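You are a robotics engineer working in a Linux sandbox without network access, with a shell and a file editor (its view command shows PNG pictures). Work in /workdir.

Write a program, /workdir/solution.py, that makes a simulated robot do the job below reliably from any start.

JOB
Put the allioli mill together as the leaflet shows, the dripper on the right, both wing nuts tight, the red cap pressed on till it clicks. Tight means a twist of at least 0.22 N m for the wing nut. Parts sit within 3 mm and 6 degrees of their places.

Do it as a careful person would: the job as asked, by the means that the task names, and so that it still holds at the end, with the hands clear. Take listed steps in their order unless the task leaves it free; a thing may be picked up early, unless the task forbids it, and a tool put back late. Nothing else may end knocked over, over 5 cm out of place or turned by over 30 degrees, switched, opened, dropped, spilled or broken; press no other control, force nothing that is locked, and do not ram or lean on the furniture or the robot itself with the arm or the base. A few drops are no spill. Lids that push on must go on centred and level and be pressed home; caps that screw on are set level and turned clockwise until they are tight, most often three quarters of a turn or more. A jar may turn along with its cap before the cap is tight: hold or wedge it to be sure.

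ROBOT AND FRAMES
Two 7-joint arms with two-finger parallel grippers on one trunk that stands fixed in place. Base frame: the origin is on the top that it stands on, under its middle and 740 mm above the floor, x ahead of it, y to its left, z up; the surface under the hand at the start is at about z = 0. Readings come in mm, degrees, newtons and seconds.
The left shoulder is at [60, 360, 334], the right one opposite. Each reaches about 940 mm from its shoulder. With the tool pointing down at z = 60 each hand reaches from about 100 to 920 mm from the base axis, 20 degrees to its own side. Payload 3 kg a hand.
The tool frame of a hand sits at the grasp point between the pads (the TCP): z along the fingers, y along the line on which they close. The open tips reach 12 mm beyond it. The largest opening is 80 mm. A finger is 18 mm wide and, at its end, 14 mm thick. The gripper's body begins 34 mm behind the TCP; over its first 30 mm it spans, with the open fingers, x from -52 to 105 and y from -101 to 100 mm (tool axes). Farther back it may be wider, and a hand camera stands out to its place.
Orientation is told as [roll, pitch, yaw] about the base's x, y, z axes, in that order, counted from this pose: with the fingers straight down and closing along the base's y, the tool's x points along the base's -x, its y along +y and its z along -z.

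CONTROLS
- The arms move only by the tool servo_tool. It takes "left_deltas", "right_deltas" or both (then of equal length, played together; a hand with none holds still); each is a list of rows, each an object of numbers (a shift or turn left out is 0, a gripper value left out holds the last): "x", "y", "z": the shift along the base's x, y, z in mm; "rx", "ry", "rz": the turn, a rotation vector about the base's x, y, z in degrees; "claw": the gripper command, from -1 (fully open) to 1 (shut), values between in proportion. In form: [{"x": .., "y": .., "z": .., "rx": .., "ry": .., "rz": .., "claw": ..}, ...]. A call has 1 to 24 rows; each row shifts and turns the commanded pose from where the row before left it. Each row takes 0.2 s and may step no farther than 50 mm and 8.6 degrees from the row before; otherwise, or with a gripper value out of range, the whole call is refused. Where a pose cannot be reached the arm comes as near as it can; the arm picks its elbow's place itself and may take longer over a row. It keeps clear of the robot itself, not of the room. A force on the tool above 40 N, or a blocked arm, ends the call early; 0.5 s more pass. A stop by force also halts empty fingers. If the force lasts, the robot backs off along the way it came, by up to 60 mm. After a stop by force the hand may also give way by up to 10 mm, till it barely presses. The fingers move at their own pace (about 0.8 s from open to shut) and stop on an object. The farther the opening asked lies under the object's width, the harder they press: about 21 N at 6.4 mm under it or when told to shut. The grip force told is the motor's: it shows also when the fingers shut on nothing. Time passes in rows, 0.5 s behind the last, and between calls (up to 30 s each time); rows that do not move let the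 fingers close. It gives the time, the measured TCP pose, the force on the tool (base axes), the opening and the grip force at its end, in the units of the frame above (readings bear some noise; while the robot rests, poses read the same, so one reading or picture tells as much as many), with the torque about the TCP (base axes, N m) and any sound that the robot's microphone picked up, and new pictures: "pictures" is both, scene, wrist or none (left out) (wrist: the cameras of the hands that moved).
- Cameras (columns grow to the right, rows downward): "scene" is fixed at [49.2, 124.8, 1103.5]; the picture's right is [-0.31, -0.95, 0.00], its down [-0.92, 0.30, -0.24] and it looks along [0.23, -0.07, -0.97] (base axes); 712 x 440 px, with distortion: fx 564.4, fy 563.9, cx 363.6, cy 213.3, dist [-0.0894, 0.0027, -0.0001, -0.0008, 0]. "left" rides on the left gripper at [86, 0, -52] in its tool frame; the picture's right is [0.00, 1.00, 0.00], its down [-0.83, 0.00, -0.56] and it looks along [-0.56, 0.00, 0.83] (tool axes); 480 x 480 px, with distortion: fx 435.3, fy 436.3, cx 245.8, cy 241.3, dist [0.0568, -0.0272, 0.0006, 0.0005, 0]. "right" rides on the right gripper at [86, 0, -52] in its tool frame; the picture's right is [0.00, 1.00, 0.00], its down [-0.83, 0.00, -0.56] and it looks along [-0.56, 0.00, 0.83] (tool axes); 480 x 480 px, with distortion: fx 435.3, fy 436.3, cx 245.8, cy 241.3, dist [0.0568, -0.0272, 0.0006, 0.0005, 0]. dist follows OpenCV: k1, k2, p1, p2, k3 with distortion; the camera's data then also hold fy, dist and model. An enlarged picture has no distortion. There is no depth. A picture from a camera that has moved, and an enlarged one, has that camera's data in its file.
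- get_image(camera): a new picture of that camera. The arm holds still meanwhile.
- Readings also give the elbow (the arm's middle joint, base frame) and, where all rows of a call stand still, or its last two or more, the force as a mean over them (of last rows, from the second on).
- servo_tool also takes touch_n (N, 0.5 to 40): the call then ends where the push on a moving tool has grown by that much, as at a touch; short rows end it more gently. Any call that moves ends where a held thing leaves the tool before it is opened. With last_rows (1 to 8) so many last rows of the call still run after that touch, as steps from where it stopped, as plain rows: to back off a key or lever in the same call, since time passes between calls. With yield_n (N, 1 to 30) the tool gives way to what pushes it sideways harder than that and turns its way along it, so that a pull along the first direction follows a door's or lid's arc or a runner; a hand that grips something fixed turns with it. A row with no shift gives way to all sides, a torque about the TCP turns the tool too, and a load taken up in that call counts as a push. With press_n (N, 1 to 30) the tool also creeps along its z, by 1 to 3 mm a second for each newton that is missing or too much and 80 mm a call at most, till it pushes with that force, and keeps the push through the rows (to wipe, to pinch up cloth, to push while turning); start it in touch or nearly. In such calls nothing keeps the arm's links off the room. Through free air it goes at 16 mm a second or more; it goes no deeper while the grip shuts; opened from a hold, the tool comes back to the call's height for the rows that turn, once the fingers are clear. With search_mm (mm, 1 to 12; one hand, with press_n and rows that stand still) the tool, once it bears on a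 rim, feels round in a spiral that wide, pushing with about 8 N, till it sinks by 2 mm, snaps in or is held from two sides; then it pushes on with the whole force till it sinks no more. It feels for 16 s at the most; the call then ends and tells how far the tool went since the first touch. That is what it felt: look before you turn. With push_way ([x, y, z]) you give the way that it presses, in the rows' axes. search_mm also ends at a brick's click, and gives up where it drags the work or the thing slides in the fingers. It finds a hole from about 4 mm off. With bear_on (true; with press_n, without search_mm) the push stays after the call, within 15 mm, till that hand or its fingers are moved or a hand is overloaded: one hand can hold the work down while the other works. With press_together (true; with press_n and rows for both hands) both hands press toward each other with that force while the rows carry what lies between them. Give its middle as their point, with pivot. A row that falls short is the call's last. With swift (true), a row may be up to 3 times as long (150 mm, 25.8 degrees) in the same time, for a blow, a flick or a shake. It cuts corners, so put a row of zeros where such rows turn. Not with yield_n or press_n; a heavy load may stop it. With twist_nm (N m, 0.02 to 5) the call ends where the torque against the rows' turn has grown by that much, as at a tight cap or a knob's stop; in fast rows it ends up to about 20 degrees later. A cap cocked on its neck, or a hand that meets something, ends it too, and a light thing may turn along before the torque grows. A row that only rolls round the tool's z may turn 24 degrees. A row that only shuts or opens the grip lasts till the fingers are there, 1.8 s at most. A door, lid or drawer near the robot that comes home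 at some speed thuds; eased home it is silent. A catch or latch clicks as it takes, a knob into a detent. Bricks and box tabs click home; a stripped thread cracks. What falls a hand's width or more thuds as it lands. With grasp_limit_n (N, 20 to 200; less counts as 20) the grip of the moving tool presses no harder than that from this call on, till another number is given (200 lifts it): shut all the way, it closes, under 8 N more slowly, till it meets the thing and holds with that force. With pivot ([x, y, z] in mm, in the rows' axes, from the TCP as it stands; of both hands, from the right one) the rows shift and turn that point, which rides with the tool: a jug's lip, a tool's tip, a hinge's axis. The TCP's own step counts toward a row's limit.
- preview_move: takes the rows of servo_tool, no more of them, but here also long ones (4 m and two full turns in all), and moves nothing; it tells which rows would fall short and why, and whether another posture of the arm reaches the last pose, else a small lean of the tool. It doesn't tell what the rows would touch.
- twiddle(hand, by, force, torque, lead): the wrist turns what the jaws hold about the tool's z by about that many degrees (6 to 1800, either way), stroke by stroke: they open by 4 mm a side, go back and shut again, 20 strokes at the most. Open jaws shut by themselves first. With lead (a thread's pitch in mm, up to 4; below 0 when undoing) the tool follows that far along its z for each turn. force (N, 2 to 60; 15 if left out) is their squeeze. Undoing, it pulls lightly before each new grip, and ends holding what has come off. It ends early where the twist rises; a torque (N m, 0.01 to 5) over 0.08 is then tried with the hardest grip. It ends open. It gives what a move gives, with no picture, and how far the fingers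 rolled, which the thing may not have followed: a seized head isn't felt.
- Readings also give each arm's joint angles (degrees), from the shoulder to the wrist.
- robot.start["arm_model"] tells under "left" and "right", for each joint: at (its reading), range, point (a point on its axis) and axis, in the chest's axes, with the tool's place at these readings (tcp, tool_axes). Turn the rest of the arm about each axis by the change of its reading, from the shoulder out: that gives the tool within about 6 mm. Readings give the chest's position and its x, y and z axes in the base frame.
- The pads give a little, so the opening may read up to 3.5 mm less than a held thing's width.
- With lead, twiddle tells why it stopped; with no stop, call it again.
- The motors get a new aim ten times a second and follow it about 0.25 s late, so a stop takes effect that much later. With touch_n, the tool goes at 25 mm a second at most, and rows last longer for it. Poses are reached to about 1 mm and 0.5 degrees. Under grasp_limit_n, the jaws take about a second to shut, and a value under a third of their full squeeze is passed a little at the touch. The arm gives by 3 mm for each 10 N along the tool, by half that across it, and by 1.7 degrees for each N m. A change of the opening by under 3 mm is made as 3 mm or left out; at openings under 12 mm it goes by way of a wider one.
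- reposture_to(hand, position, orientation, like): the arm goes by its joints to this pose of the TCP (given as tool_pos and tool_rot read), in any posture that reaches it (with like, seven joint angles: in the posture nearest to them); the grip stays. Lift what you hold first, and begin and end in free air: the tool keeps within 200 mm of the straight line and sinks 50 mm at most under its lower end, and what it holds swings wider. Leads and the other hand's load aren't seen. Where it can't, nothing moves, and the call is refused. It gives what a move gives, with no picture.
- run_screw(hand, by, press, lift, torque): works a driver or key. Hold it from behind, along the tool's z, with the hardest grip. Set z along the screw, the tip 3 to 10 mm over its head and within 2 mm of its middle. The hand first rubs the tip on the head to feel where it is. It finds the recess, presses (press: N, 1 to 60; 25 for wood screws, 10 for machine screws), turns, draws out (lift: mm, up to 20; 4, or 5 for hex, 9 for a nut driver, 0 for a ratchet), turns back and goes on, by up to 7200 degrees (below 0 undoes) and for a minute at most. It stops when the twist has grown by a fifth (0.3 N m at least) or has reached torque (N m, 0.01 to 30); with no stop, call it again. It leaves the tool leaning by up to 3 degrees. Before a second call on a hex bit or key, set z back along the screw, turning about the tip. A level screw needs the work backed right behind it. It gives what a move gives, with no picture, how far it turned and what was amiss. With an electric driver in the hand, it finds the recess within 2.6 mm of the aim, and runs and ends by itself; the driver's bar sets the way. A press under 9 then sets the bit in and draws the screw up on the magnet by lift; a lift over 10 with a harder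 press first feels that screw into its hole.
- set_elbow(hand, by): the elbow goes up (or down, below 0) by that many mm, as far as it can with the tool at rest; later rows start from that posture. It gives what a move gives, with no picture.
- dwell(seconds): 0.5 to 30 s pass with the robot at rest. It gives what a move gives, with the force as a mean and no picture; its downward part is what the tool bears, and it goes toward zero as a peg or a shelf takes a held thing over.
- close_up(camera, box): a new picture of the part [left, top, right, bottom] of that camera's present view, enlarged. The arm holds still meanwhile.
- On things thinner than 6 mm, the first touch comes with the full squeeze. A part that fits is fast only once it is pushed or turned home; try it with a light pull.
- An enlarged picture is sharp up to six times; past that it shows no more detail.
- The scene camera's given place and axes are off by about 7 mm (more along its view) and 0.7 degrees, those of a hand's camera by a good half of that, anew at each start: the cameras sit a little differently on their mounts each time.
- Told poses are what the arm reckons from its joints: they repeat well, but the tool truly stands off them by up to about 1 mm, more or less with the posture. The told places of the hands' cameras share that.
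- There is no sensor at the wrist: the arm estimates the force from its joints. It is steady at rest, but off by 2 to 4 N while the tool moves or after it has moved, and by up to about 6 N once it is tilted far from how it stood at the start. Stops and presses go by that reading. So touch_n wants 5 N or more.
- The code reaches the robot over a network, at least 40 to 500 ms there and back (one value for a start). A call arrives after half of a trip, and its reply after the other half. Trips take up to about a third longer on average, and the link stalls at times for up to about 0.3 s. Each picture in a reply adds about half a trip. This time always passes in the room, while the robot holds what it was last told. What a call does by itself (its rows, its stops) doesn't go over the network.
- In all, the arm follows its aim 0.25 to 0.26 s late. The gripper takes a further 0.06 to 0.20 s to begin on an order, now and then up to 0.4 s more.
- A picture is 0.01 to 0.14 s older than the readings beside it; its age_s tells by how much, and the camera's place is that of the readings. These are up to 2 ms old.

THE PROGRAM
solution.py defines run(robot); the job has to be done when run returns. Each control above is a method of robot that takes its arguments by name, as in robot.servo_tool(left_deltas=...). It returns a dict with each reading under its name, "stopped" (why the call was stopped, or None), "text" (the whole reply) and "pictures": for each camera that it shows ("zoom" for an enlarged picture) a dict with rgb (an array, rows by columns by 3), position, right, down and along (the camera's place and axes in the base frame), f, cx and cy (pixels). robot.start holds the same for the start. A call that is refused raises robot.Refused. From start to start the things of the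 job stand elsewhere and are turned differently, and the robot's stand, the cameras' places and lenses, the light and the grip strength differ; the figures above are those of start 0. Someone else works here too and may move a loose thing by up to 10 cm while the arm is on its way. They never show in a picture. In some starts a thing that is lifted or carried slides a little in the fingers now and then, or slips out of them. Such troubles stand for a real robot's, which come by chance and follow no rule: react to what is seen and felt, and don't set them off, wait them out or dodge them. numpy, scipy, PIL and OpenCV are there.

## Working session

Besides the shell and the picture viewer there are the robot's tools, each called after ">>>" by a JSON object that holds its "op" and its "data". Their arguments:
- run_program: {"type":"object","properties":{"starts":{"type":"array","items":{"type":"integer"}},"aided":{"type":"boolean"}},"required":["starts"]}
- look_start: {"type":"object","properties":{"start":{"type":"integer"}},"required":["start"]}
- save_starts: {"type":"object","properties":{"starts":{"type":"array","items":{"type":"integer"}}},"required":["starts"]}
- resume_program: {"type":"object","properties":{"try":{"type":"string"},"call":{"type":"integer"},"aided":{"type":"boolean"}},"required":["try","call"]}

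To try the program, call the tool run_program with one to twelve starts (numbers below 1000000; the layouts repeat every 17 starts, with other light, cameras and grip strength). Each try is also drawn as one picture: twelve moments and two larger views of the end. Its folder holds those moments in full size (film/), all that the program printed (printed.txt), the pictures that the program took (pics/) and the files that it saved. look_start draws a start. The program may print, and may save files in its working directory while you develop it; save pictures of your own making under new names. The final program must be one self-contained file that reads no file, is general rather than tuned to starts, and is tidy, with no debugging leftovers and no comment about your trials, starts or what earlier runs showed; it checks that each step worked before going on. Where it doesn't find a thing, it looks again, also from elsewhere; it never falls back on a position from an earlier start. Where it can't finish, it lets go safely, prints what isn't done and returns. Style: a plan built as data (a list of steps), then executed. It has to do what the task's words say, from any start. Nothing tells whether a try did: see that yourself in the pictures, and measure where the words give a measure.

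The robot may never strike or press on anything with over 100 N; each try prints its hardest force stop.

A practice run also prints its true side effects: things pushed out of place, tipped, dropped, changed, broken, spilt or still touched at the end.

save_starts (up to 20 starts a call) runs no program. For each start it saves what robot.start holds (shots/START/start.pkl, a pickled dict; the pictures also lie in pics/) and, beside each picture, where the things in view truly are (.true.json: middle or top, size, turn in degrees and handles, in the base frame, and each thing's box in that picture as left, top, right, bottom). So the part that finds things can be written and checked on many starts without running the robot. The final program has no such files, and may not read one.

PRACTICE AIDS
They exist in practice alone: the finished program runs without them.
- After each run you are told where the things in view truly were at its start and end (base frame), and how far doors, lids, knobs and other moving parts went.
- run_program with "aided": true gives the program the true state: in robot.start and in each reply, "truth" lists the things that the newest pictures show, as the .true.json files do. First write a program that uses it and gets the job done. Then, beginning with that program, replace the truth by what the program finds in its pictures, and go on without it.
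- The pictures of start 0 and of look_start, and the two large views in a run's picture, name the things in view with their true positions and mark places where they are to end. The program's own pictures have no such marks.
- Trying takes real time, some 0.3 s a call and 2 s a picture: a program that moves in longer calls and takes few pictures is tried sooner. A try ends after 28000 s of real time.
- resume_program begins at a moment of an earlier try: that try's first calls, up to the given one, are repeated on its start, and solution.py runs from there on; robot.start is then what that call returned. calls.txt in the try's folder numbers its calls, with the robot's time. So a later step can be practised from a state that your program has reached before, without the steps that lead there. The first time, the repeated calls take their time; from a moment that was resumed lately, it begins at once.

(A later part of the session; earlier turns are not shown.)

```bash
cd /workdir; ls; wc -l src/*; cat src/10_geometry.py src/20_solids.py src/30_parts.py
```

```text
dev
pics
runs
shots
solution.py
src
start0
   97 src/10_geometry.py
  147 src/20_solids.py
  216 src/30_parts.py
  297 src/40_vision.py
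  149 src/50_arm.py
  215 src/60_room.py
  575 src/70_skills.py
   42 src/80_plan.py
 1738 total
import heapq
import re
from collections import namedtuple
from itertools import islice, product

import cv2
import numpy as np
from scipy.spatial.transform import Rotation

UP = np.array([0.0, 0.0, 1.0])
TOOL_DOWN = np.diag([-1.0, 1.0, -1.0])


# ---------------------------------------------------------------- geometry

def turn(vector_deg):
    """Rotation matrix of a rotation vector in degrees."""
    return cv2.Rodrigues(np.radians(np.asarray(vector_deg, float)))[0]


def turn_vector(matrix):
    return Rotation.from_matrix(matrix).as_rotvec(degrees=True)


def wrap(angle, period=360.0):
    return (angle + period / 2) % period - period / 2


def unit(vectors):
    return vectors / np.maximum(np.linalg.norm(vectors, axis=-1, keepdims=True), 1e-9)


def heading(vector):
    return float(np.degrees(np.arctan2(vector[1], vector[0])))


def direction(angle):
    return np.array([np.cos(np.radians(angle)), np.sin(np.radians(angle)), 0.0])


def tool_axes(yaw, lean=0.0):
    """Tool pointing down, turned by yaw, its body leant ahead about the closing line."""
    return turn([0, 0, yaw]) @ turn([0, lean, 0]) @ TOOL_DOWN


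class Pose:
    """A rigid place: a point p and axes R."""

    def __init__(self, p=(0, 0, 0), R=None):
        self.p = np.array(p, float)
        self.R = np.eye(3) if R is None else np.array(R, float)

    @staticmethod
    def upright(x, y, z, yaw=0.0):
        return Pose([x, y, z], turn([0, 0, yaw]))

    def __matmul__(self, other):
        return Pose(self.p + self.R @ other.p, self.R @ other.R)

    def __call__(self, points):
        return np.asarray(points, float) @ self.R.T + self.p

    def local(self, points):
        return (np.asarray(points, float) - self.p) @ self.R

    def inverse(self):
        return Pose(-self.R.T @ self.p, self.R.T)

    def shifted(self, shift):
        return Pose(self.p + shift, self.R)

    def raised(self, height):
        return self.shifted(height * UP)

    def nudged(self, change):
        """Shifted and turned in its own axes by (x, y, z, rx, ry, rz)."""
        return self @ Pose(change[:3], turn(change[3:]))

    def spun(self, angle):
        """Turned about its own z."""
        return self.nudged([0, 0, 0, 0, 0, angle])

    def towards(self, other, share):
        swing = turn(share * turn_vector(other.R @ self.R.T))
        return Pose(self.p + share * (other.p - self.p), swing @ self.R)

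    def gap(self, other):
        """Distance in mm and angle in degrees to another pose."""
        return np.linalg.norm(other.p - self.p), np.linalg.norm(turn_vector(other.R @ self.R.T))

    @property
    def yaw(self):
        return heading(self.R[:, 0])

    @property
    def tilt(self):
        return float(np.degrees(np.arccos(np.clip(self.R[2, 2], -1, 1))))


# ------------------------------------------------------------------ solids

SKIN = 0.25


class Outline:
    """A flat polygon, drawn finely, that tells which points lie well inside it."""
    SCALE = 10

    def __init__(self, corners):
        corners = np.asarray(corners, float)
        self.origin = corners.min(0) - 1
        size = ((corners.max(0) + 1 - self.origin) * self.SCALE).astype(int)
        mask = np.zeros((size[1] + 1, size[0] + 1), np.uint8)
        cv2.fillPoly(mask, [np.round((corners - self.origin) * self.SCALE).astype(np.int32)], 1)
        self.mask = cv2.erode(mask, np.ones((7, 7), np.uint8)).astype(bool)

    def holds(self, u, v):
        col = np.clip((u - self.origin[0]) * self.SCALE, 0, self.mask.shape[1] - 1).astype(int)
        row = np.clip((v - self.origin[1]) * self.SCALE, 0, self.mask.shape[0] - 1).astype(int)
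        return self.mask[row, col]


def along_line(start, end, count):
    share = (np.arange(count)[:, None] + 0.5) / count
    return start + share * (end - start), np.tile(unit(end - start), (count, 1))


def along_circle(centre, radius, count):
    angle = np.arange(count) * 2 * np.pi / count
    out = np.stack([np.cos(angle), np.sin(angle), 0 * angle], 1)
    return centre + radius * out, np.cross(UP, out)


class Lathe:
    """A solid turned about an upright axis. Its profile lists (radius, height, marks):
    'c' marks a circle that shows as an edge, 'o' one that shows only where it is the outline,
    and 's' a side, up to the next point, whose outline shows."""

    def __init__(self, profile, at=(0, 0), pitch=2.0):
        self.profile = np.array([point[:2] for point in profile], float)
        self.marks = [point[2] for point in profile]
        self.centre = np.array([at[0], at[1], 0.0])
        self.pitch = pitch
        self.outline = Outline([(r if r > 0 else -1, z) for r, z in self.profile])

    def holds(self, points):
        radius = np.hypot(points[..., 0] - self.centre[0], points[..., 1] - self.centre[1])
        return self.outline.holds(radius, points[..., 2])

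    def edges(self, eye):
        eye = eye - self.centre
        sides = np.roll(self.profile, -1, 0) - self.profile
        for index, ((r, z), (dr, dz), marks) in enumerate(zip(self.profile, sides, self.marks)):
            if 'c' in marks or 'o' in marks:
                points, tangents = along_circle(z * UP, r, 4 * max(5, round(1.5 * r / self.pitch)))
                outward = points[:, :2] @ eye[:2] / r - r
                facing = [outward * side[1] > (eye[2] - z) * side[0] for side in (sides[index - 1], sides[index])]
                shown = (facing[0] != facing[1]) | ('c' in marks)
                yield self.centre + points[shown], tangents[shown]
            if 's' in marks:
                cosine = (r + (eye[2] - z) * dr / dz) / max(np.hypot(*eye[:2]), 1e-6)
                for side in (-1, 1) if abs(cosine) < 0.98 else ():
                    out = direction(heading(eye) + side * np.degrees(np.arccos(cosine)))
                    start = self.centre + r * out + z * UP
                    yield along_line(start, start + dr * out + dz * UP, max(2, round(abs(dz) / self.pitch)))


class Slab:
    """A polygon in two axes, drawn out from low to high along the third, with round holes (u, v, radius)."""

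    def __init__(self, corners, low, high, axes=(0, 1, 2), holes=(), pitch=2.0):
        self.corners, self.low, self.high = np.array(corners, float), low, high
        self.axes, self.holes, self.pitch = axes, holes, pitch
        self.outline = Outline(corners)

    def holds(self, points):
        u, v, w = (points[..., axis] for axis in self.axes)
        inside = self.outline.holds(u, v) & (w > self.low + SKIN) & (w < self.high - SKIN)
        for hole_u, hole_v, radius in self.holes:
            inside &= np.hypot(u - hole_u, v - hole_v) > radius + SKIN
        return inside

    def point(self, corner, w):
        point = np.zeros(3)
        point[list(self.axes)] = corner[0], corner[1], w
        return point

    def edges(self, eye):
        for first, second in zip(self.corners, np.roll(self.corners, -1, 0)):
            for ends in (((first, self.low), (second, self.low)), ((first, self.high), (second, self.high)),
                         ((first, self.low), (first, self.high))):
                start, end = self.point(*ends[0]), self.point(*ends[1])
                yield along_line(start, end, max(2, round(np.linalg.norm(end - start) / self.pitch)))
        for u, v, radius in self.holes:
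            yield along_circle(self.point((u, v), self.high), radius, 4 * max(6, round(radius)))


def block(xs, ys, zs, **options):
    return Slab([(xs[0], ys[0]), (xs[1], ys[0]), (xs[1], ys[1]), (xs[0], ys[1])], *zs, **options)


class Tipped:
    """A shape at another pose."""

    def __init__(self, shape, pose):
        self.shape, self.pose = shape, pose

    def holds(self, points):
        return self.shape.holds(self.pose.local(points))

    def edges(self, eye):
        points, tangents = self.shape.edges(self.pose.local(eye))
        yield self.pose(points), tangents @ self.pose.R.T


class Shape:
    """Solids fixed together, with their foot at z = 0."""

    def __init__(self, *solids):
        self.solids = solids
        self.points = self.edges(np.array([0.0, 1e4, 0.0]))[0]
        self.low, self.high = self.points.min(0) - 1, self.points.max(0) + 1

    def edges(self, eye):
        pieces = [piece for solid in self.solids for piece in solid.edges(eye)]
        return np.vstack([piece[0] for piece in pieces]), np.vstack([piece[1] for piece in pieces])

    def holds(self, points):
        return np.any([solid.holds(points) for solid in self.solids], axis=0)

    def hides(self, points, eye):
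        """Which of the points this shape hides from the eye (all in its own axes)."""
        rays = unit(eye - points)
        rays = np.where(np.abs(rays) < 1e-6, 1e-6, rays)
        walls = np.stack([(self.low - points) / rays, (self.high - points) / rays])
        enter = np.maximum(walls.min(0).max(1), 0.0)
        leave = np.minimum(walls.max(0).min(1), np.linalg.norm(eye - points, axis=1))
        crossing = np.flatnonzero(leave > enter)
        hidden = np.zeros(len(points), bool)
        if len(crossing):
            count = int(np.clip((leave - enter)[crossing].max() / 0.8, 8, 120))
            steps = enter[crossing, None] + (leave - enter)[crossing, None] * np.linspace(0, 1, count) ** 1.5
            hidden[crossing] = self.holds(points[crossing, None] + steps[..., None] * rays[crossing, None]).any(1)
        return hidden


# ------------------------------------------------------- the mill's parts

def dots(xs, ys, z):
    return np.array([(x, y, z) for x in xs for y in ys], float)


def hoop(radii, z, at=(0, 0)):
    return np.vstack([along_circle(np.array([at[0], at[1], z]), r, max(6, round(r)))[0] for r in radii])


def border(half_x, half_y, z):
    xs, ys = np.linspace(-half_x, half_x, 15), np.linspace(-half_y, half_y, 7)
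    return np.vstack([dots(xs, (-half_y, half_y), z), dots((-half_x, half_x), ys, z)])


LEANS = (0, -35, -20, -10, 15, 30, 42, 55)
LOW_LEANS = (-20, 42)  # as far as a hand can lean either way with its fingers on the table

Drum = namedtuple('Drum', 'x y radius bottom top')
Crate = namedtuple('Crate', 'middle half slope', defaults=(0.0,))
Pinch = namedtuple('Pinch', 'height floor width margin yaws at rim slant rake leans give',
                   defaults=(None, 0.0, 0.0, 0.0, 0.0, (0,), 4.5))
Pinch.__doc__ = """A way to hold a thing. height: of the grasp point; floor: the lowest that a fingertip may come;
margin: room for each open finger; yaws: of the hand against the thing (None: any); at: along the thing's x;
rim, slant: the radius and the outward slope of a wall that is pinched;
rake: how far a finger may shove it to the hand's middle;
leans: of the hand, at which the thing can be fitted or turned up (at others it can only be moved);
give: how much less than the width the opening may read."""
Falls = namedtuple('Falls', 'waist width attitudes')
Falls.__doc__ = """Where and how wide a fallen part is pinched, and the (tilt, turn about itself) in which it may lie."""
Lying = namedtuple('Lying', 'part pose tilt spin')
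Kind = namedtuple('Kind', 'name shape tints bulk period pinches rest sunk guesses count falls lying',
                  defaults=((), 0.0, -1.0, (0,), 1, None, None))
Kind.__doc__ = """What a sort of thing looks like and how it is held.
tints: (colour, points, weight) seen from above, its main colour first; a weight below zero means 'not this colour'.
bulk: rough solids to keep clear of.  period: the turn after which it looks the same (0: round).
pinches: the ways to hold it, the best first.
rest: the height of its foot before use.  sunk: hidden up to there.  guesses: turns that are easily mistaken."""

BASE_TOP, POST_TOP, BRIDGE_TOP, STUD_TOP = 16.0, 106.0, 120.0, 132.0
POST_X, DRIPPER_X = 85.0, 36.0

BASE = Kind(
    'base',
    Shape(block((-110, 110), (-65, 65), (0, 16), pitch=6),
          Lathe([(37.5, 16, ''), (42, 16, ''), (42, 25, 'c'), (37.5, 25, 'c')], pitch=3),
          *[Lathe([(0, 16, ''), (12.5, 16, ''), (8, 22, 's'), (8, POST_TOP, 'c'), (3, POST_TOP, 's'),
                   (3, STUD_TOP - 2, ''), (2, STUD_TOP, 'c'), (0, STUD_TOP, '')], at=(x, 0), pitch=2.5)
            for x in (-POST_X, POST_X)],
          *[Lathe([(0, 16, ''), (4.2, 16, ''), (4.2, 19.3, 'c'), (0, 19.3, '')], at=(x, y))
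            for x in (-97, 97) for y in (-52, 52)]),
    [('brown', dots(np.linspace(-104, 104, 17), (-59, -46, 46, 59), 16), 1), ('yellow', hoop([39], 25), 1),
     ('brown', border(118, 73, 16), -0.7)],
    [Crate((0, 0, 8), (110, 65, 8)), Drum(0, 0, 42, 0, 25)]
    + [Drum(x, 0, r, 0, top) for x in (-POST_X, POST_X) for r, top in ((8.5, POST_TOP), (3, STUD_TOP))],
    180, sunk=1)

LEAFLET = Kind(
    'leaflet',
    Shape(Slab([(-96.4, 5.4), (55.4, 264), (56.4, 264), (-95.4, 5.4)], -210, 210, axes=(1, 2, 0), pitch=8)),
    [('pale', dots(np.linspace(-203, 203, 30), [-92], 13), 1),
     ('pale', dots(np.linspace(-203, 203, 30), [-76], 40), 0.4),
     ('blue', dots(np.linspace(-203, 203, 30), [-108], 5), 1),
     ('blue', dots((-222, 222), (-92, -80, -68), 13), 0.5)],
    [Crate((0, -14, 131), (212, 153, 9), 60.0), Crate((0, 60, 110), (212, 38, 110))],
    360)

HOLDER = Kind(
    'holder',
    Shape(block((-75, 75), (-35, 35), (0, 11.5), pitch=4),
          Lathe([(18, 11, ''), (25, 11, 's'), (25, 98, 'c'), (18, 98, '')], at=(40, 0)),
          Lathe([(7, 11, ''), (14, 11, 's'), (14, 38, ''), (7, 38, '')], at=(-45, 0))),
    [('brown', dots(np.linspace(-70, 70, 15), (-30, 30), 12), 1), ('brown', hoop([23.5], 98, (40, 0)), 0.5),
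     ('brown', border(83, 43, 12), -0.8)],
    [Crate((0, 0, 6), (75, 35, 6)), Drum(40, 0, 25, 0, 98), Drum(-45, 0, 14, 0, 38)],
    360, sunk=1, guesses=(0, 180))

MORTAR = Kind(
    'mortar',
    Shape(Lathe([(0, 0, ''), (35.4, 0, 'cs'), (35.4, 8.5, 's'), (46, 30, 'os'), (51, 49, 'os'), (51.7, 57, 'os'),
                 (51.1, 62, 'c'), (45.9, 62, 'c'), (44, 48, ''), (38, 30, ''), (26, 13.8, 'c'), (0, 13.8, '')])),
    [('yellow', hoop([40, 48], 62), 1), ('yellow', hoop([58], 62), -0.7)],
    [Drum(0, 0, 36, 0, 12), Drum(0, 0, 46, 12, 30), Drum(0, 0, 52, 30, 62)],
    0, [Pinch(height=53, floor=38, width=6.5, margin=10, rim=47.5, slant=9, leans=LEANS)])

RING = Kind(
    'splash ring',
    Shape(Lathe([(40.4, 0, 'c'), (44, 0, ''), (44.5, 7, ''), (51.1, 7, 'os'), (51.1, 9.7, 'c'), (45.6, 9.7, 's'),
                 (45.6, 26, 'c'), (41.5, 26, 'c')])),
    [('pale', hoop([43.6], 26), 1), ('blue', hoop([8, 18], 0), 0.7), ('pale', hoop([59], 10), -0.5)],
    [Drum(0, 0, 51, 0, 10), Drum(0, 0, 46, 0, 26)],
    0, [Pinch(height=19, floor=11.5, width=4.2, margin=10, rim=43.6, leans=LEANS)])

BRIDGE = Kind(
    'bridge',
    Shape(block((-100, 100), (-26, 26), (0, 14), pitch=3,
                holes=[(0, 0, 17.9), (DRIPPER_X, 0, 7.3), (-POST_X, 0, 3.8), (POST_X, 0, 3.8)])),
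    [('wood', np.vstack([dots(np.linspace(-95, 95, 20), (-22, 22), 14), dots((-70, -36, 60), [0], 14)]), 1),
     ('wood', hoop([6], 14), -0.4), ('wood', border(106, 32, 14), -0.7)],
    [Crate((0, 0, 7), (100, 26, 7))],
    360, [Pinch(height=7, floor=3, width=52, margin=9, yaws=(0,), at=at, leans=(0, -20, 15))
          for at in (-12, -28, 20, -44, 44, -60, -76)],
    rest=14, guesses=(0, 180))

WING = [(7.3, 2.6), (18.7, 11.3), (18.7, 21.8), (12, 21.8), (7.3, 12.1)]
NUT = Kind(
    'wing nut',
    Shape(Lathe([(3.25, 0, ''), (8.5, 0, 'cs'), (8.5, 12, 'c'), (3.25, 12, 'c')], pitch=1),
          *[Slab([(side * x, z) for x, z in WING], -1.6, 1.6, axes=(0, 2, 1), pitch=1.5) for side in (-1, 1)]),
    [('yellow', hoop([6], 12), 1), ('blue', dots((-15, -12, 12, 15), [0], 17), -0.6),
     ('blue', np.vstack([hoop([27], 8), dots((-10, 0, 10), (-16, 16), 8)]), 1)],
    [Drum(0, 0, 8.5, 0, 12), Crate((0, 0, 13), (19, 2, 9))],
    180, [Pinch(height=7, floor=2, width=17, margin=7, yaws=(0, -15, 15, 180, 165, 195), rake=24),
          Pinch(height=7, floor=2, width=17, margin=8, yaws=(-30, 30, 150, 210), rake=23),
          Pinch(height=14, floor=2, width=37.4, margin=7, yaws=(90, -90)),
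          Pinch(height=10, floor=2, width=37.4, margin=5, rake=15, leans=(), give=30)],
    guesses=(0, 60, -60), count=2,
    falls=Falls((0, 0, 14), 37.4, [(90, 72), (90, 90), (90, 108), (125, 90), (180, 90)]))

BEATER = Kind(
    'beater',
    Shape(Lathe([(0, 0, ''), (4, 0, ''), (4, 71, ''), (17.5, 71, ''), (17.5, 83, ''), (21.5, 83, 'cs'), (21.5, 88, 'c'),
                 (8.95, 88, 'cs'), (8.95, 143, 'c'), (2.8, 143, ''), (2.8, 153, 's'), (2.8, 162, ''), (2, 164, 'c'),
                 (0, 164, '')], pitch=1.5),
          block((-4, 4), (-4, 4), (143, 152), pitch=1)),
    [('wood', dots((-4, 4), (-4, 4), 115), 0.6), ('pale', hoop([14, 19], 88), 1), ('pale', hoop([26], 84), -0.7)],
    [Drum(0, 0, 15.5, 0, 71), Drum(0, 0, 21.5, 71, 88), Drum(0, 0, 9, 88, 143), Drum(0, 0, 5.7, 143, 152),
     Drum(0, 0, 3, 152, 164)],
    180, [Pinch(height=138, floor=120, width=18, margin=10, leans=LEANS)], rest=15, sunk=82, guesses=(0, 30, -30),
    falls=Falls((0, 0, 125), 18, [(80, 0), (103, 0)]))

DRIPPER = Kind(
    'dripper',
    Shape(Lathe([(0, 0, ''), (1.9, 0, 'cs'), (6.7, 11, 's'), (6.7, 22, ''), (10.4, 22, 'cs'), (10.4, 25, 's'),
                 (20, 40, 's'), (20, 62, 'c'), (16.9, 62, 'c'), (16.9, 41, ''), (5, 28, ''), (0, 28, '')],
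                pitch=1.5)),
    [('yellow', hoop([13, 18.5], 62), 1), ('yellow', hoop([26], 62), -0.8)],
    [Drum(0, 0, 7, 0, 22), Drum(0, 0, 20, 22, 62)],
    0, [Pinch(height=57, floor=43, width=40, margin=8, leans=LEANS)], rest=16, sunk=24,
    falls=Falls((0, 0, 51), 40, [(66, 0), (90, 0), (180, 0)]))

LID = Kind(
    'dripper lid',
    Shape(Lathe([(0, 0, ''), (14.9, 0, 'cs'), (16.3, 2, 's'), (16.3, 7, ''), (20, 7, 'cs'), (20, 10, 'c'),
                 (6.5, 10, 'cs'), (6.5, 21.5, 'c'), (5, 23, 'c'), (0, 23, '')], pitch=1.2)),
    [('green', hoop([9, 16], 10), 1), ('green', hoop([26], 10), -0.7)],
    [Drum(0, 0, 20, 0, 10), Drum(0, 0, 6.5, 0, 23)],
    0, [Pinch(height=17, floor=11.5, width=13, margin=8, rake=24)],
    falls=Falls((0, 0, 8.5), 40, [(140, 0), (180, 0)]))

KNOB_X = -49.0
CRANK = Kind(
    'crank',
    Shape(block((-10.9, 10.9), (-10.9, 10.9), (0, 10.2), pitch=1.5),
          block((-4.4, 4.4), (-4.4, 4.4), (10.1, 10.2), pitch=0.7),
          block((-57, -11), (-7, 7), (0, 5), pitch=2),
          Lathe([(0, 5, ''), (6, 5, 's'), (9.5, 12, 's'), (9.5, 36.5, 'c'), (7, 40, 'c'), (0, 40, '')],
                at=(KNOB_X, 0), pitch=1.5)),
    [('green', np.vstack([dots((-8, 8), (-8, 0, 8), 8), dots((-30, -22, -15), (-3, 3), 8)]), 1),
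     ('wood', hoop([5], 37, (KNOB_X, 0)), 0.8), ('green', dots((-25, -5, 17), (-17, 17), 8), -0.5)],
    [Crate((0, 0, 5), (11, 11, 5)), Crate((-30, 0, 3), (27, 7, 3)), Drum(KNOB_X, 0, 9.5, 0, 40)],
    360, [Pinch(height=6, floor=2, width=22, margin=8, yaws=(180,)),
          Pinch(height=28, floor=14, width=19, margin=8, at=KNOB_X, leans=())],
    falls=Falls((KNOB_X, 0, 28), 19, [(90, 90), (90, -90), (153, 0)]))

CAP = Kind(
    'red cap',
    Shape(Lathe([(3.5, 0, 'c'), (9, 0, 'cs'), (9, 14, 'cs'), (6, 17, 'c'), (0, 17, ''), (0, 10, ''), (3.5, 10, '')],
                pitch=1)),
    [('red', hoop([2, 6], 15), 1), ('red', hoop([18], 10), -0.4), ('blue', hoop([20], 8), 0.4)],
    [Drum(0, 0, 9, 0, 17)],
    0, [Pinch(height=9, floor=2, width=18, margin=7, rake=24)],
    falls=Falls((0, 0, 10), 18, [(90, 0), (180, 0)]))

BRIDGE_REST = Kind('bridge rest', None, [], [Crate((0, 0, 7), (66, 30, 7))], 180)
MAST = Kind('camera mast', None, [], [Drum(25, 0, 65, 0, 80), Drum(0, 0, 35, 0, 1000)], 0)
ARM_FOOT = Kind('arm foot', None, [], [Drum(-30, 0, 112, 0, 60), Drum(0, 0, 85, 0, 400)], 0)

# One finger, in the tool's axes, with its pad at y = 0; a little oversize, to mask it in pictures.
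FINGER = Shape(Slab([(-1.2, 12.8), (15, 12.8), (15, -9), (28, -27), (28, -40), (9, -40), (9, -14), (-1.2, -11.5)],
                    -11, 11, axes=(1, 2, 0)))


def tipped_bulk(solid, pose):
    """A crate round a solid at that pose."""
    corners = (np.vstack([hoop([solid.radius], z, solid[:2]) for z in (solid.bottom, solid.top)])
               if isinstance(solid, Drum) else np.array(list(product((-1, 1), repeat=3))) * solid.half + solid.middle)
    low, high = pose(corners).min(0), pose(corners).max(0)
    return Crate((low + high) / 2, (high - low) / 2)


def lying(part, tilt, spin):
    """The kind of thing that a part is while it lies tipped over. It then leans towards x, its waist above the
    origin, and the hand turns it up by leaning from one side to the other."""
    pose = Pose(R=turn([0, tilt, 0]) @ turn([0, 0, spin]))
    pose.p = -pose(part.falls.waist) * (1, 1, 0) - Shape(Tipped(part.shape, pose)).points[:, 2].min() * UP
    shape, waist = Shape(Tipped(part.shape, pose)), pose(part.falls.waist)[2]
    xs, ys, zs = (np.arange(low - 9, high + 9, 1.5) for low, high in zip(shape.low, shape.high))
    grid = np.stack(np.meshgrid(xs, ys, zs, indexing='ij'), -1)
    beside = 1.5 * cv2.distanceTransform((~shape.holds(grid).any(2)).astype(np.uint8), cv2.DIST_L2, 3)
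    inner, outer = (grid[band, 0] * (1, 1, 0) + waist * UP for band in (beside == 0, (beside > 4) & (beside < 7)))
    inner, outer = (points[::len(points) // 60 + 1] for points in (inner, outer))
    colour, length = part.tints[0][0], np.ptp(shape.points[:, 0])
    pinch = Pinch(height=waist, floor=1.5, width=part.falls.width, margin=8, give=20)
    pinches = [pinch._replace(yaws=(180,), leans=(-20, -35)), pinch._replace(yaws=(0,), leans=(42, 55))]
    if length < 35:
        pinches.append(pinch._replace(width=max(length, pinch.width) + 3, rake=11, leans=(), give=40))
    return Kind(part.name, shape, [(colour, inner, 0.5), ('blue', inner, -1), (colour, outer, -0.7)],
                [tipped_bulk(solid, pose) for solid in part.bulk], 360, pinches if tilt > 60 else part.pinches,
                guesses=range(-135, 181, 45), lying=Lying(part, pose, tilt, spin))


def part_of(kind):
    return kind.lying.part if kind.lying else kind
```

```bash
cd /workdir; cat src/40_vision.py src/50_arm.py
```

```text
# ------------------------------------------------------------------ vision

TABLE_TINT = np.array([0.80, 1.0, 1.19], np.float32)
# colour: (hue from, hue to, least saturation, most saturation, least brightness, most brightness)
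COLOURS = {
    'blue': (185, 235, 0.17, 1.0, 0.3, 3.0),
    'pale': (-60, 300, 0.0, 0.16, 0.8, 4.0),
    'yellow': (36, 75, 0.2, 1.0, 0.15, 4.0),
    'wood': (20, 42, 0.2, 0.62, 0.85, 4.0),
    'brown': (0, 38, 0.15, 0.75, 0.1, 0.95),
    'green': (90, 172, 0.18, 1.0, 0.1, 3.0),
    'red': (-25, 13, 0.2, 1.0, 0.3, 4.0),
}
FOUND, SURE = 0.55, 0.67  # shares of a shape's edges that have to show

Match = namedtuple('Match', 'pose support seen')


class View:
    """One picture, with the place of its camera and of the fingers that stand in its way."""

    def __init__(self, picture, mount, fingers, table=None):
        axes = np.array([picture['right'], picture['down'], picture['along']], float).T
        self.told = Pose(picture['position'], Rotation.from_matrix(axes).as_matrix())
        self.camera = self.told.nudged(mount)
        self.fingers = list(fingers)
        self.focal = np.array([picture['f'], picture.get('fy', picture['f'])], float)
        self.centre = np.array([picture['cx'], picture['cy']], float)
        self.distortion = np.array(picture.get('dist', np.zeros(5)), float)
        self.rgb = np.asarray(picture['rgb'], np.float32)
        self.size = np.array(self.rgb.shape[1::-1])
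        self.image = cv2.GaussianBlur(np.sqrt(self.rgb * 255), (0, 0), 0.8)
        dx, dy = (cv2.Sobel(self.image, cv2.CV_32F, *order, scale=1 / 8) for order in ((1, 0), (0, 1)))
        energy = (dx * dx + dy * dy).sum(2)
        self.grain = max(2.5, 2.5 * float(np.sqrt(np.median(energy))))
        lines = np.dstack([(dx * dx - dy * dy).sum(2), 2 * (dx * dy).sum(2)])
        self.lines = lines / (energy + (2 * self.grain) ** 2)[..., None]
        self.table = self.table_colour() if table is None else table
        self.masks = {}

    def table_colour(self):
        """The table serves as the grey card."""
        colours = cv2.GaussianBlur(self.rgb, (0, 0), 0.8)[::3, ::3].reshape(-1, 3)
        red, green, blue = colours.T
        table = colours[(blue > 1.2 * red) & (blue > 1.03 * green)]
        return np.median(table, 0) if len(table) > 500 else TABLE_TINT * np.median(green)

    def pixels(self, seen):
        """Pixels of points given in the camera's axes."""
        flat = np.clip(seen[..., :2] / np.maximum(seen[..., 2:], 1.0), -1.2, 1.2)
        x, y = flat[..., 0], flat[..., 1]
        square = x * x + y * y
        k1, k2, p1, p2, k3 = self.distortion
        gain = 1 + square * (k1 + square * (k2 + square * k3))
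        bent = np.stack([x * gain + 2 * p1 * x * y + p2 * (square + 2 * x * x),
                         y * gain + p1 * (square + 2 * y * y) + 2 * p2 * x * y], -1)
        return bent * self.focal + self.centre

    def project(self, points):
        return self.pixels(self.camera.local(points))

    def inside(self, pixels, margin=3):
        return ((pixels > margin) & (pixels < self.size - 1 - margin)).all(-1)

    def covered(self, points, blockers=()):
        """Which of the points are out of the picture or behind a finger or a blocker."""
        covered = ~self.inside(self.project(points)) | (self.camera.local(points)[:, 2] < 15)
        for shape, pose in self.fingers + list(blockers):
            rest = np.flatnonzero(~covered)
            covered[rest] = shape.hides(pose.local(points[rest]), pose.local(self.camera.p))
        return covered

    def mask(self, colour):
        """Where the picture has that colour; 'clear': where it is free of fingers."""
        if not self.masks:
            balanced = cv2.GaussianBlur(self.rgb, (0, 0), 0.8) * (TABLE_TINT / self.table)
            hue, saturation, value = cv2.split(cv2.cvtColor(balanced, cv2.COLOR_RGB2HSV))
            hue = np.where(hue > 300, hue - 360, hue)
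            for name, (h0, h1, s0, s1, v0, v1) in COLOURS.items():
                self.masks[name] = ((hue >= h0) & (hue <= h1) & (saturation >= s0) & (saturation <= s1)
                                    & (value >= v0) & (value <= v1)).astype(np.float32)
            self.masks['clear'] = np.ones(hue.shape, np.float32)
            for shape, pose in self.fingers:
                corners = self.project(pose(shape.points))
                cv2.fillConvexPoly(self.masks['clear'], cv2.convexHull(corners.astype(np.int32)), 0)
        return self.masks[colour]

    def edge_offsets(self, pixels, normals, reach):
        """For each pixel, the distance along its normal to the likeliest edge, and that edge's weight."""
        steps = np.arange(-reach - 1, reach + 1.01, 0.5)
        sideways = normals[:, ::-1] * (-1, 1)
        spots = pixels[:, None] + steps[:, None] * normals[:, None]
        profile = sum(sample(self.image, spots + side * sideways[:, None]) for side in (-1, 0, 1)) / 3
        slope = np.linalg.norm(profile[:, 2:] - profile[:, :-2], axis=2)
        steps = steps[2:-2]
        before, here, after = slope[:, :-2], slope[:, 1:-1], slope[:, 2:]
        merit = ((here >= before) & (here > after)) * np.sqrt(here) * np.exp(-1.2 * (steps / reach) ** 2)
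        best = np.arange(len(pixels)), merit.argmax(1)
        bend = np.minimum(before[best] - 2 * here[best] + after[best], -1e-6)
        weight = np.clip((here[best] - 0.6 * self.grain) / (3 * self.grain), 0, 1) * (merit[best] > 0)
        return steps[best[1]] + np.clip(0.25 * (before[best] - after[best]) / bend, -0.5, 0.5), weight

    def line_agreement(self, pixels, normals, blur):
        """For each column of pixels: how well its points lie on edges that run their way."""
        doubled = np.stack([normals[:, 0] ** 2 - normals[:, 1] ** 2, 2 * normals.prod(1)], 1).astype(np.float32)
        lines = sample(cv2.GaussianBlur(self.lines, (0, 0), blur), pixels, 0)
        return (1 + blur) * np.einsum('ptk,pk->t', lines, doubled) / len(pixels)


def sample(image, pixels, outside=None):
    """The image's values at a table of pixels."""
    mode = dict(borderMode=cv2.BORDER_REPLICATE) if outside is None else dict(borderValue=outside)
    return cv2.remap(image, pixels.astype(np.float32), None, cv2.INTER_LINEAR, **mode)


class Sight:
    """A shape in a view; placing gives its pose in the camera's axes for a change of the unknowns."""

    def __init__(self, view, shape, placing, blockers=(), sunk=-1.0):
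        self.view, self.shape, self.placing, self.blockers, self.sunk = view, shape, placing, blockers, sunk

    def trace(self, change):
        """The edge points that show, their pixels and their normals in the picture."""
        pose = self.placing(change)
        eye = pose.inverse().p
        points, tangents = self.shape.edges(eye)
        shown = points[:, 2] > self.sunk
        shown[shown] = ~self.view.covered((self.view.camera @ pose)(points[shown]), self.blockers)
        shown[shown] = ~self.shape.hides(points[shown], eye)
        points, tangents = points[shown], tangents[shown]
        pixels = self.view.pixels(pose(points))
        along = unit(self.view.pixels(pose(points + 0.1 * tangents)) - pixels)
        return points, pixels, along[:, ::-1] * (1, -1)

    def motion(self, change, spread, points, pixels):
        """How far each point moves in the picture when an unknown changes by its spread."""
        return np.stack([(self.view.pixels(self.placing(change + 0.01 * step)(points)) - pixels) / 0.01
                         for step in np.diag(spread)[spread > 0]], 2)

    def support(self, change):
        """The share of its edge points that lie on an edge of the picture, and their number."""
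        _, pixels, normals = self.trace(change)
        if len(pixels) < 8:
            return 0.0, len(pixels)
        offsets, weights = self.view.edge_offsets(pixels, normals, 3)
        return float(np.mean((np.abs(offsets) < 1.3) * np.minimum(1, 3 * weights))), len(pixels)


def rough_change(sights, spread):
    """The change that lays the most points on edges of their direction, found by ever finer random tries."""
    traces, none = [], np.zeros(len(spread))
    for sight in sights:
        points, pixels, normals = (part[::len(part) // 160 + 1] for part in sight.trace(none))
        if len(points) >= 8:
            traces.append((sight.view, pixels, normals, sight.motion(none, spread, points, pixels)))
    chance = np.random.default_rng(0)
    best = np.zeros((1, np.count_nonzero(spread)))
    for width in (1.0, 0.5, 0.25, 0.12, 0.06):
        count = 300 * best.shape[1]
        tries = np.vstack([best, chance.choice(best, count) + width * chance.normal(size=(count, best.shape[1]))])
        merit = np.zeros(len(tries))
        for view, pixels, normals, motion in traces:
            travel = np.linalg.norm(np.einsum('pku,pk->pu', motion, normals), axis=1).mean()
            moved = pixels[:, None] + (motion @ tries.T).transpose(0, 2, 1)
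            merit += view.line_agreement(moved, normals, max(0.8, 0.18 * width * travel)) * min(1, len(pixels) / 60)
        best = tries[np.argsort(-merit / (1 + 0.02 * (tries ** 2).sum(1)))[:30]]
    none[spread > 0] = best[0] * spread[spread > 0]
    return none


def align(sights, spread):
    """The change of the unknowns that lays the shapes on the pictures' edges.
    spread: how far each unknown is expected to be off."""
    spread = np.array(spread, float)
    free = spread > 0
    change = rough_change(sights, spread)
    for reach in (6, 4, 3, 2.5, 2.5):
        slopes, offsets, weights = [], [], []
        for sight in sights:
            points, pixels, normals = sight.trace(change)
            if len(points) >= 8:
                found = sight.view.edge_offsets(pixels, normals, reach)
                slopes.append(np.einsum('pku,pk->pu', sight.motion(change, spread, points, pixels), normals))
                offsets.append(found[0])
                weights.append(found[1] * min(1.0, 60 / len(points)))
        if not slopes:
            break
        slopes, offsets, weights = np.vstack(slopes), np.concatenate(offsets), np.concatenate(weights)
        noise, step = max(0.6, reach / 4), np.zeros(free.sum())
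        for _ in range(6):
            trust = weights / noise ** 2 / (1 + ((offsets - slopes @ step) / (1.3 * noise)) ** 2) ** 2
            step = np.linalg.solve(slopes.T @ (slopes * trust[:, None]) + np.eye(len(step)),
                                   slopes.T @ (trust * offsets) - change[free] / spread[free])
        change[free] += step * spread[free]
    return change


def fit(views, shape, pose, spread, blockers=(), sunk=-1.0, about=None):
    """The pose near the given one at which the shape matches the views; spread is in the axes of about."""
    about = about or pose
    within = about.inverse() @ pose
    sights = [Sight(view, shape, lambda change, back=view.camera.inverse(): back @ about.nudged(change) @ within,
                    blockers, sunk) for view in views]
    change = align(sights, spread)
    supports, counts = np.array([sight.support(change) for sight in sights]).T
    support = float(supports @ counts / max(counts.sum(), 40))
    return Match(about.nudged(change) @ within, support, int(counts.sum()))


def tint_share(views, colour, weight, points, pool=lambda table: table):
    """For a table of points: how far the views agree that they have (or, by the weight's sign, lack) the colour."""
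    agreed, seen = 0.03, 0.05
    for view in views:
        pixels = view.project(points)
        clear, shown = sample(view.mask('clear'), pixels, 0), sample(view.mask(colour), pixels, 0)
        agreed, seen = agreed + pool(clear * (shown if weight > 0 else 1 - shown)), seen + pool(clear)
    return agreed / seen


def blend(shares, kind):
    """From 0 to 1: how well all of a kind's colours are met."""
    weights = [abs(tint[2]) for tint in kind.tints]
    return np.exp(sum(weight * np.log(share + 0.01) for weight, share in zip(weights, shares)) / sum(weights))


def likely_places(views, kind, around, span, count, height):
    """Upright poses within span of a point at which the colours best suit that kind of thing."""
    extent = max(np.abs(points[:, :2]).max() for _, points, _ in kind.tints) * 1.42
    cell = 2.0 if extent < 100 else 3.0 if extent < 200 else 5.0
    half = int(extent / cell) + 2
    steps = np.arange(-int(span / cell) - half, int(span / cell) + half + 1) * cell
    grid = np.stack(np.meshgrid(around[0] + steps, around[1] + steps, indexing='ij'), -1)
    layers = [tint_share(views, colour, weight, np.dstack([grid, np.full(grid.shape[:2], points[0, 2] + height)]))
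              for colour, points, weight in kind.tints]
    yaws = np.arange(0, kind.period, min(20.0, 200 * cell / extent)) if kind.period else [0.0]
    size = len(steps) - 2 * half
    best, best_yaw = np.zeros((size, size), np.float32), np.zeros((size, size))
    for yaw in yaws:
        shares = []
        for layer, (_, points, _) in zip(layers, kind.tints):
            cells = np.round(points @ turn([0, 0, yaw]).T / cell).astype(int)[:, :2] + half
            shares.append(sum(layer[i:i + size, j:j + size] for i, j in cells) / len(cells))
        merit = blend(shares, kind)
        best_yaw[merit > best] = yaw
        best = np.maximum(best, merit)
    places = []
    for _ in range(count):
        i, j = np.unravel_index(best.argmax(), best.shape)
        if best[i, j] < 0.63:
            break
        places.append(Pose.upright(*grid[i + half, j + half], height, best_yaw[i, j]))
        cv2.circle(best, (int(j), int(i)), int(max(24, extent / 3) / cell), 0, -1)
    return places


def fit_turned(views, kind, pose, spread, *others, **options):
    """Fits from the given turn and from those that may be mistaken for it."""
    match = fit(views, kind.shape, pose, spread, *others, **options)
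    for angle in (angle for angle in kind.guesses if 0 < abs(angle) < 90):
        turned = fit(views, kind.shape, pose.spun(angle), (*spread[:5], abs(angle) / 4), *others, **options)
        match = turned if turned.support > match.support + 0.03 else match
    return match


def resting_spread(kind, spread):
    """How far a thing may be off that rests at a known height, give or take that many mm."""
    swing = min(15.0, 60 * spread / np.abs(kind.shape.points[:, :2]).max()) if kind.period else 0
    return (spread, spread, 1, 5, 3, swing) if kind.lying else (spread, spread, 0, 0, 0, swing)


def with_colours(match, views, kind):
    """The match, its support lowered where the colours don't suit."""
    shares = [tint_share(views, colour, weight, match.pose(points)[None], np.mean)
              for colour, points, weight in kind.tints]
    return match._replace(support=match.support * np.clip((blend(shares, kind) - 0.45) / 0.3, 0, 1))


def best_of(matches):
    return max(matches, key=lambda match: match.support)


def seek(views, kind, around, span, height=0.0, count=1, is_free=lambda pose: True):
    """The best matches of that kind of thing, resting at that height within span of a point."""
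    matches = []
    for pose in filter(is_free, likely_places(views, kind, around, span, count + 3, height)):
        fits = (fit(views, kind.shape, pose.spun(angle), resting_spread(kind, 4), sunk=kind.sunk)
                for angle in kind.guesses)
        match = best_of(with_colours(match, views, kind) for match in fits)
        if match.support > FOUND and all(match.pose.gap(other.pose)[0] > 15 for other in matches):
            matches.append(match)
    return sorted(matches, key=lambda match: -match.support)[:count]


def finger_places(tool, opening):
    return [(FINGER, tool @ Pose([0, side * opening / 2, 0], turn([0, 0, 90 - 90 * side]))) for side in (-1, 1)]


# -------------------------------------------------------------------- arms

class Trouble(Exception):
    """Something did not come off as it should."""


def rows_through(poses):
    """The servo rows that lead from the first pose through the others."""
    return [dict(zip(('x', 'y', 'z', 'rx', 'ry', 'rz'), map(float, (*(b.p - a.p), *turn_vector(b.R @ a.R.T)))))
            for a, b in zip(poses, poses[1:])]


def claw_row(width):
    return {'claw': float(np.clip(1 - width / 40, -1, 1))}


def hand_yaw(tool):
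    return heading(tool.R[:, 1]) - 90


class Hand:
    """One arm with its gripper and its camera."""
    ROWS = 24
    EASY_POSTURE = [0, -20, 0, 125, 0, 105, 0]

    def __init__(self, robot, name):
        self.robot, self.name = robot, name
        self.side = 1 if name == 'left' else -1
        chest = Pose(robot.start['chest position'], np.transpose(robot.start['chest axes']))
        self.shoulder = chest(robot.start['arm_model'][name]['point'][0])
        self.mount = np.zeros(6)
        self.home = self.berth = self.mill = self.load = self.grasp = self.grip = None
        self.clicked = False
        self.note(robot.start)
        self.aim = self.pose

    def note(self, reply):
        axes = Rotation.from_euler('xyz', reply[self.name + '_tool_rot'], degrees=True).as_matrix()
        self.pose = Pose(reply[self.name + '_tool_pos'], axes @ TOOL_DOWN)
        self.opening = reply[self.name + '_opening']
        self.elbow = np.array(reply[self.name + '_elbow'])
        self.clicked |= bool(re.search('heard:.*(snap|click)', reply['text']))
        self.reply = reply

    def has_grip(self):
        """Whether the opening fits the thing that the fingers are meant to hold."""
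        pinch = self.grasp.pinch
        return max(2.0, pinch.width - pinch.give) < self.opening < pinch.width + 4

    def wrist_turn(self, tool):
        """The hand's yaw against the arm's plane, counted from the middle of the wrist's range."""
        return wrap(hand_yaw(tool) - heading(tool.p - self.shoulder) + 45 * self.side)

    def glide(self, start, goal, step, swing):
        """Poses on the way to the goal, turning the way round that the wrist allows."""
        spin = (self.wrist_turn(goal) - self.wrist_turn(start)
                + wrap(heading(goal.p - self.shoulder) - heading(start.p - self.shoulder)))
        if start.gap(goal)[1] < 20:
            spin = wrap(spin)
        rest = turn_vector((turn(spin * UP) @ start.R).T @ goal.R)
        count = int(max(start.gap(goal)[0] / step, np.linalg.norm([spin, *rest]) / swing)) + 1
        return [Pose(start.p + share * (goal.p - start.p), turn(share * spin * UP) @ start.R @ turn(share * rest))
                for share in np.arange(1, count + 1) / count]

    def way(self, goals, step, swing):
        poses = [self.aim]
        for goal in goals:
            poses += self.glide(poses[-1], goal, step, swing)
        return poses

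    def can_reach(self, *goals):
        rows = rows_through(self.way(goals, 300, 60))
        return 'fall short' not in self.robot.preview_move(**{self.name + '_deltas': rows})['text']

    def play(self, rows, goal, **options):
        """Plays rows that end at the goal; tells why they were stopped, if they were.
        The aim is where the motors are reckoned to be sent: the hand stands a little off it, by chance."""
        for first in range(0, len(rows), self.ROWS):
            self.note(self.robot.servo_tool(**{self.name + '_deltas': rows[first:first + self.ROWS]}, **options))
            if self.reply['stopped']:
                break
        miss, angle = self.pose.gap(goal)
        self.aim = goal.towards(self.pose, 1.0 if self.reply['stopped'] or miss > 2 or angle > 2 else 0.3)
        return self.reply['stopped']

    def move(self, *goals, step=45.0):
        """Goes through the goals in free air."""
        stopped = self.play(rows_through(self.way(goals, step, 8.0)), goals[-1])
        if stopped:
            raise Trouble('the %s hand was stopped: %s' % (self.name, stopped))
        if self.pose.gap(goals[-1])[0] > 12:
            raise Trouble('the %s hand did not get there' % self.name)

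    def feel(self, goal, step, force=8.0):
        """Goes slowly to the goal; tells whether it touched something first."""
        return bool(self.play(rows_through(self.way([goal], step, 3.0)), goal, touch_n=force))

    def settle(self, goal):
        """Works off what is left of the way to a near goal."""
        for _ in range(3):
            miss, angle = self.pose.gap(goal)
            if miss < 0.6 and angle < 0.5:
                break
            self.move(goal, step=10.0)

    def press(self, force, seconds, **options):
        """Pushes straight down with that force."""
        return self.play([{'z': 0.0}] * round(seconds / 0.2), self.aim, press_n=force, push_way=[0, 0, -1], **options)

    def open_to(self, width):
        self.play([claw_row(width)], self.aim)

    def roll(self, width, goal, step, **options):
        """Sets the opening, then turns to the goal; tells why it was stopped, if it was."""
        return self.play([claw_row(width)] + rows_through(self.way([goal], 5.0, step)), goal, **options)

    def twist(self):
        """The torque that works against a clockwise turn."""
        return self.reply[self.name + '_moment'][2]

    def view(self, picture, table=None):
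        return View(picture, self.mount, finger_places(self.pose, self.opening), table)

    def look(self):
        return self.view(self.robot.get_image(camera=self.name)['pictures'][self.name])

    def look_closely(self, view, points):
        """An enlarged picture of the part of the view in which the points lie."""
        pixels = np.clip(view.project(points), 0, view.size - 1)
        half = np.clip(np.ptp(pixels, axis=0).max() / 2 + 14, 60, view.size.min() / 2 - 1)
        middle = np.clip((pixels.min(0) + pixels.max(0)) / 2, half, view.size - half)
        box = [int(edge) for edge in (*(middle - half), *(middle + half))]
        return self.view(self.robot.close_up(camera=self.name, box=box)['pictures']['zoom'], view.table)

    def elbow_swing(self):
        """How far the elbow stands beside the plane through shoulder and hand."""
        return abs(np.cross(unit((self.pose.p - self.shoulder) * (1, 1, 0)), self.elbow - self.shoulder)[2])

    def raise_elbow(self):
        self.note(self.robot.set_elbow(hand=self.name, by=400))

    def straighten(self):
        """High in free air: undoes the twist that the upper arm has gathered."""
        if abs(self.reply[self.name + '_joint angles'][2]) > 35:
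            self.note(self.robot.reposture_to(hand=self.name, position=self.reply[self.name + '_tool_pos'],
                                              orientation=self.reply[self.name + '_tool_rot'], like=self.EASY_POSTURE))
            self.aim = self.pose
```

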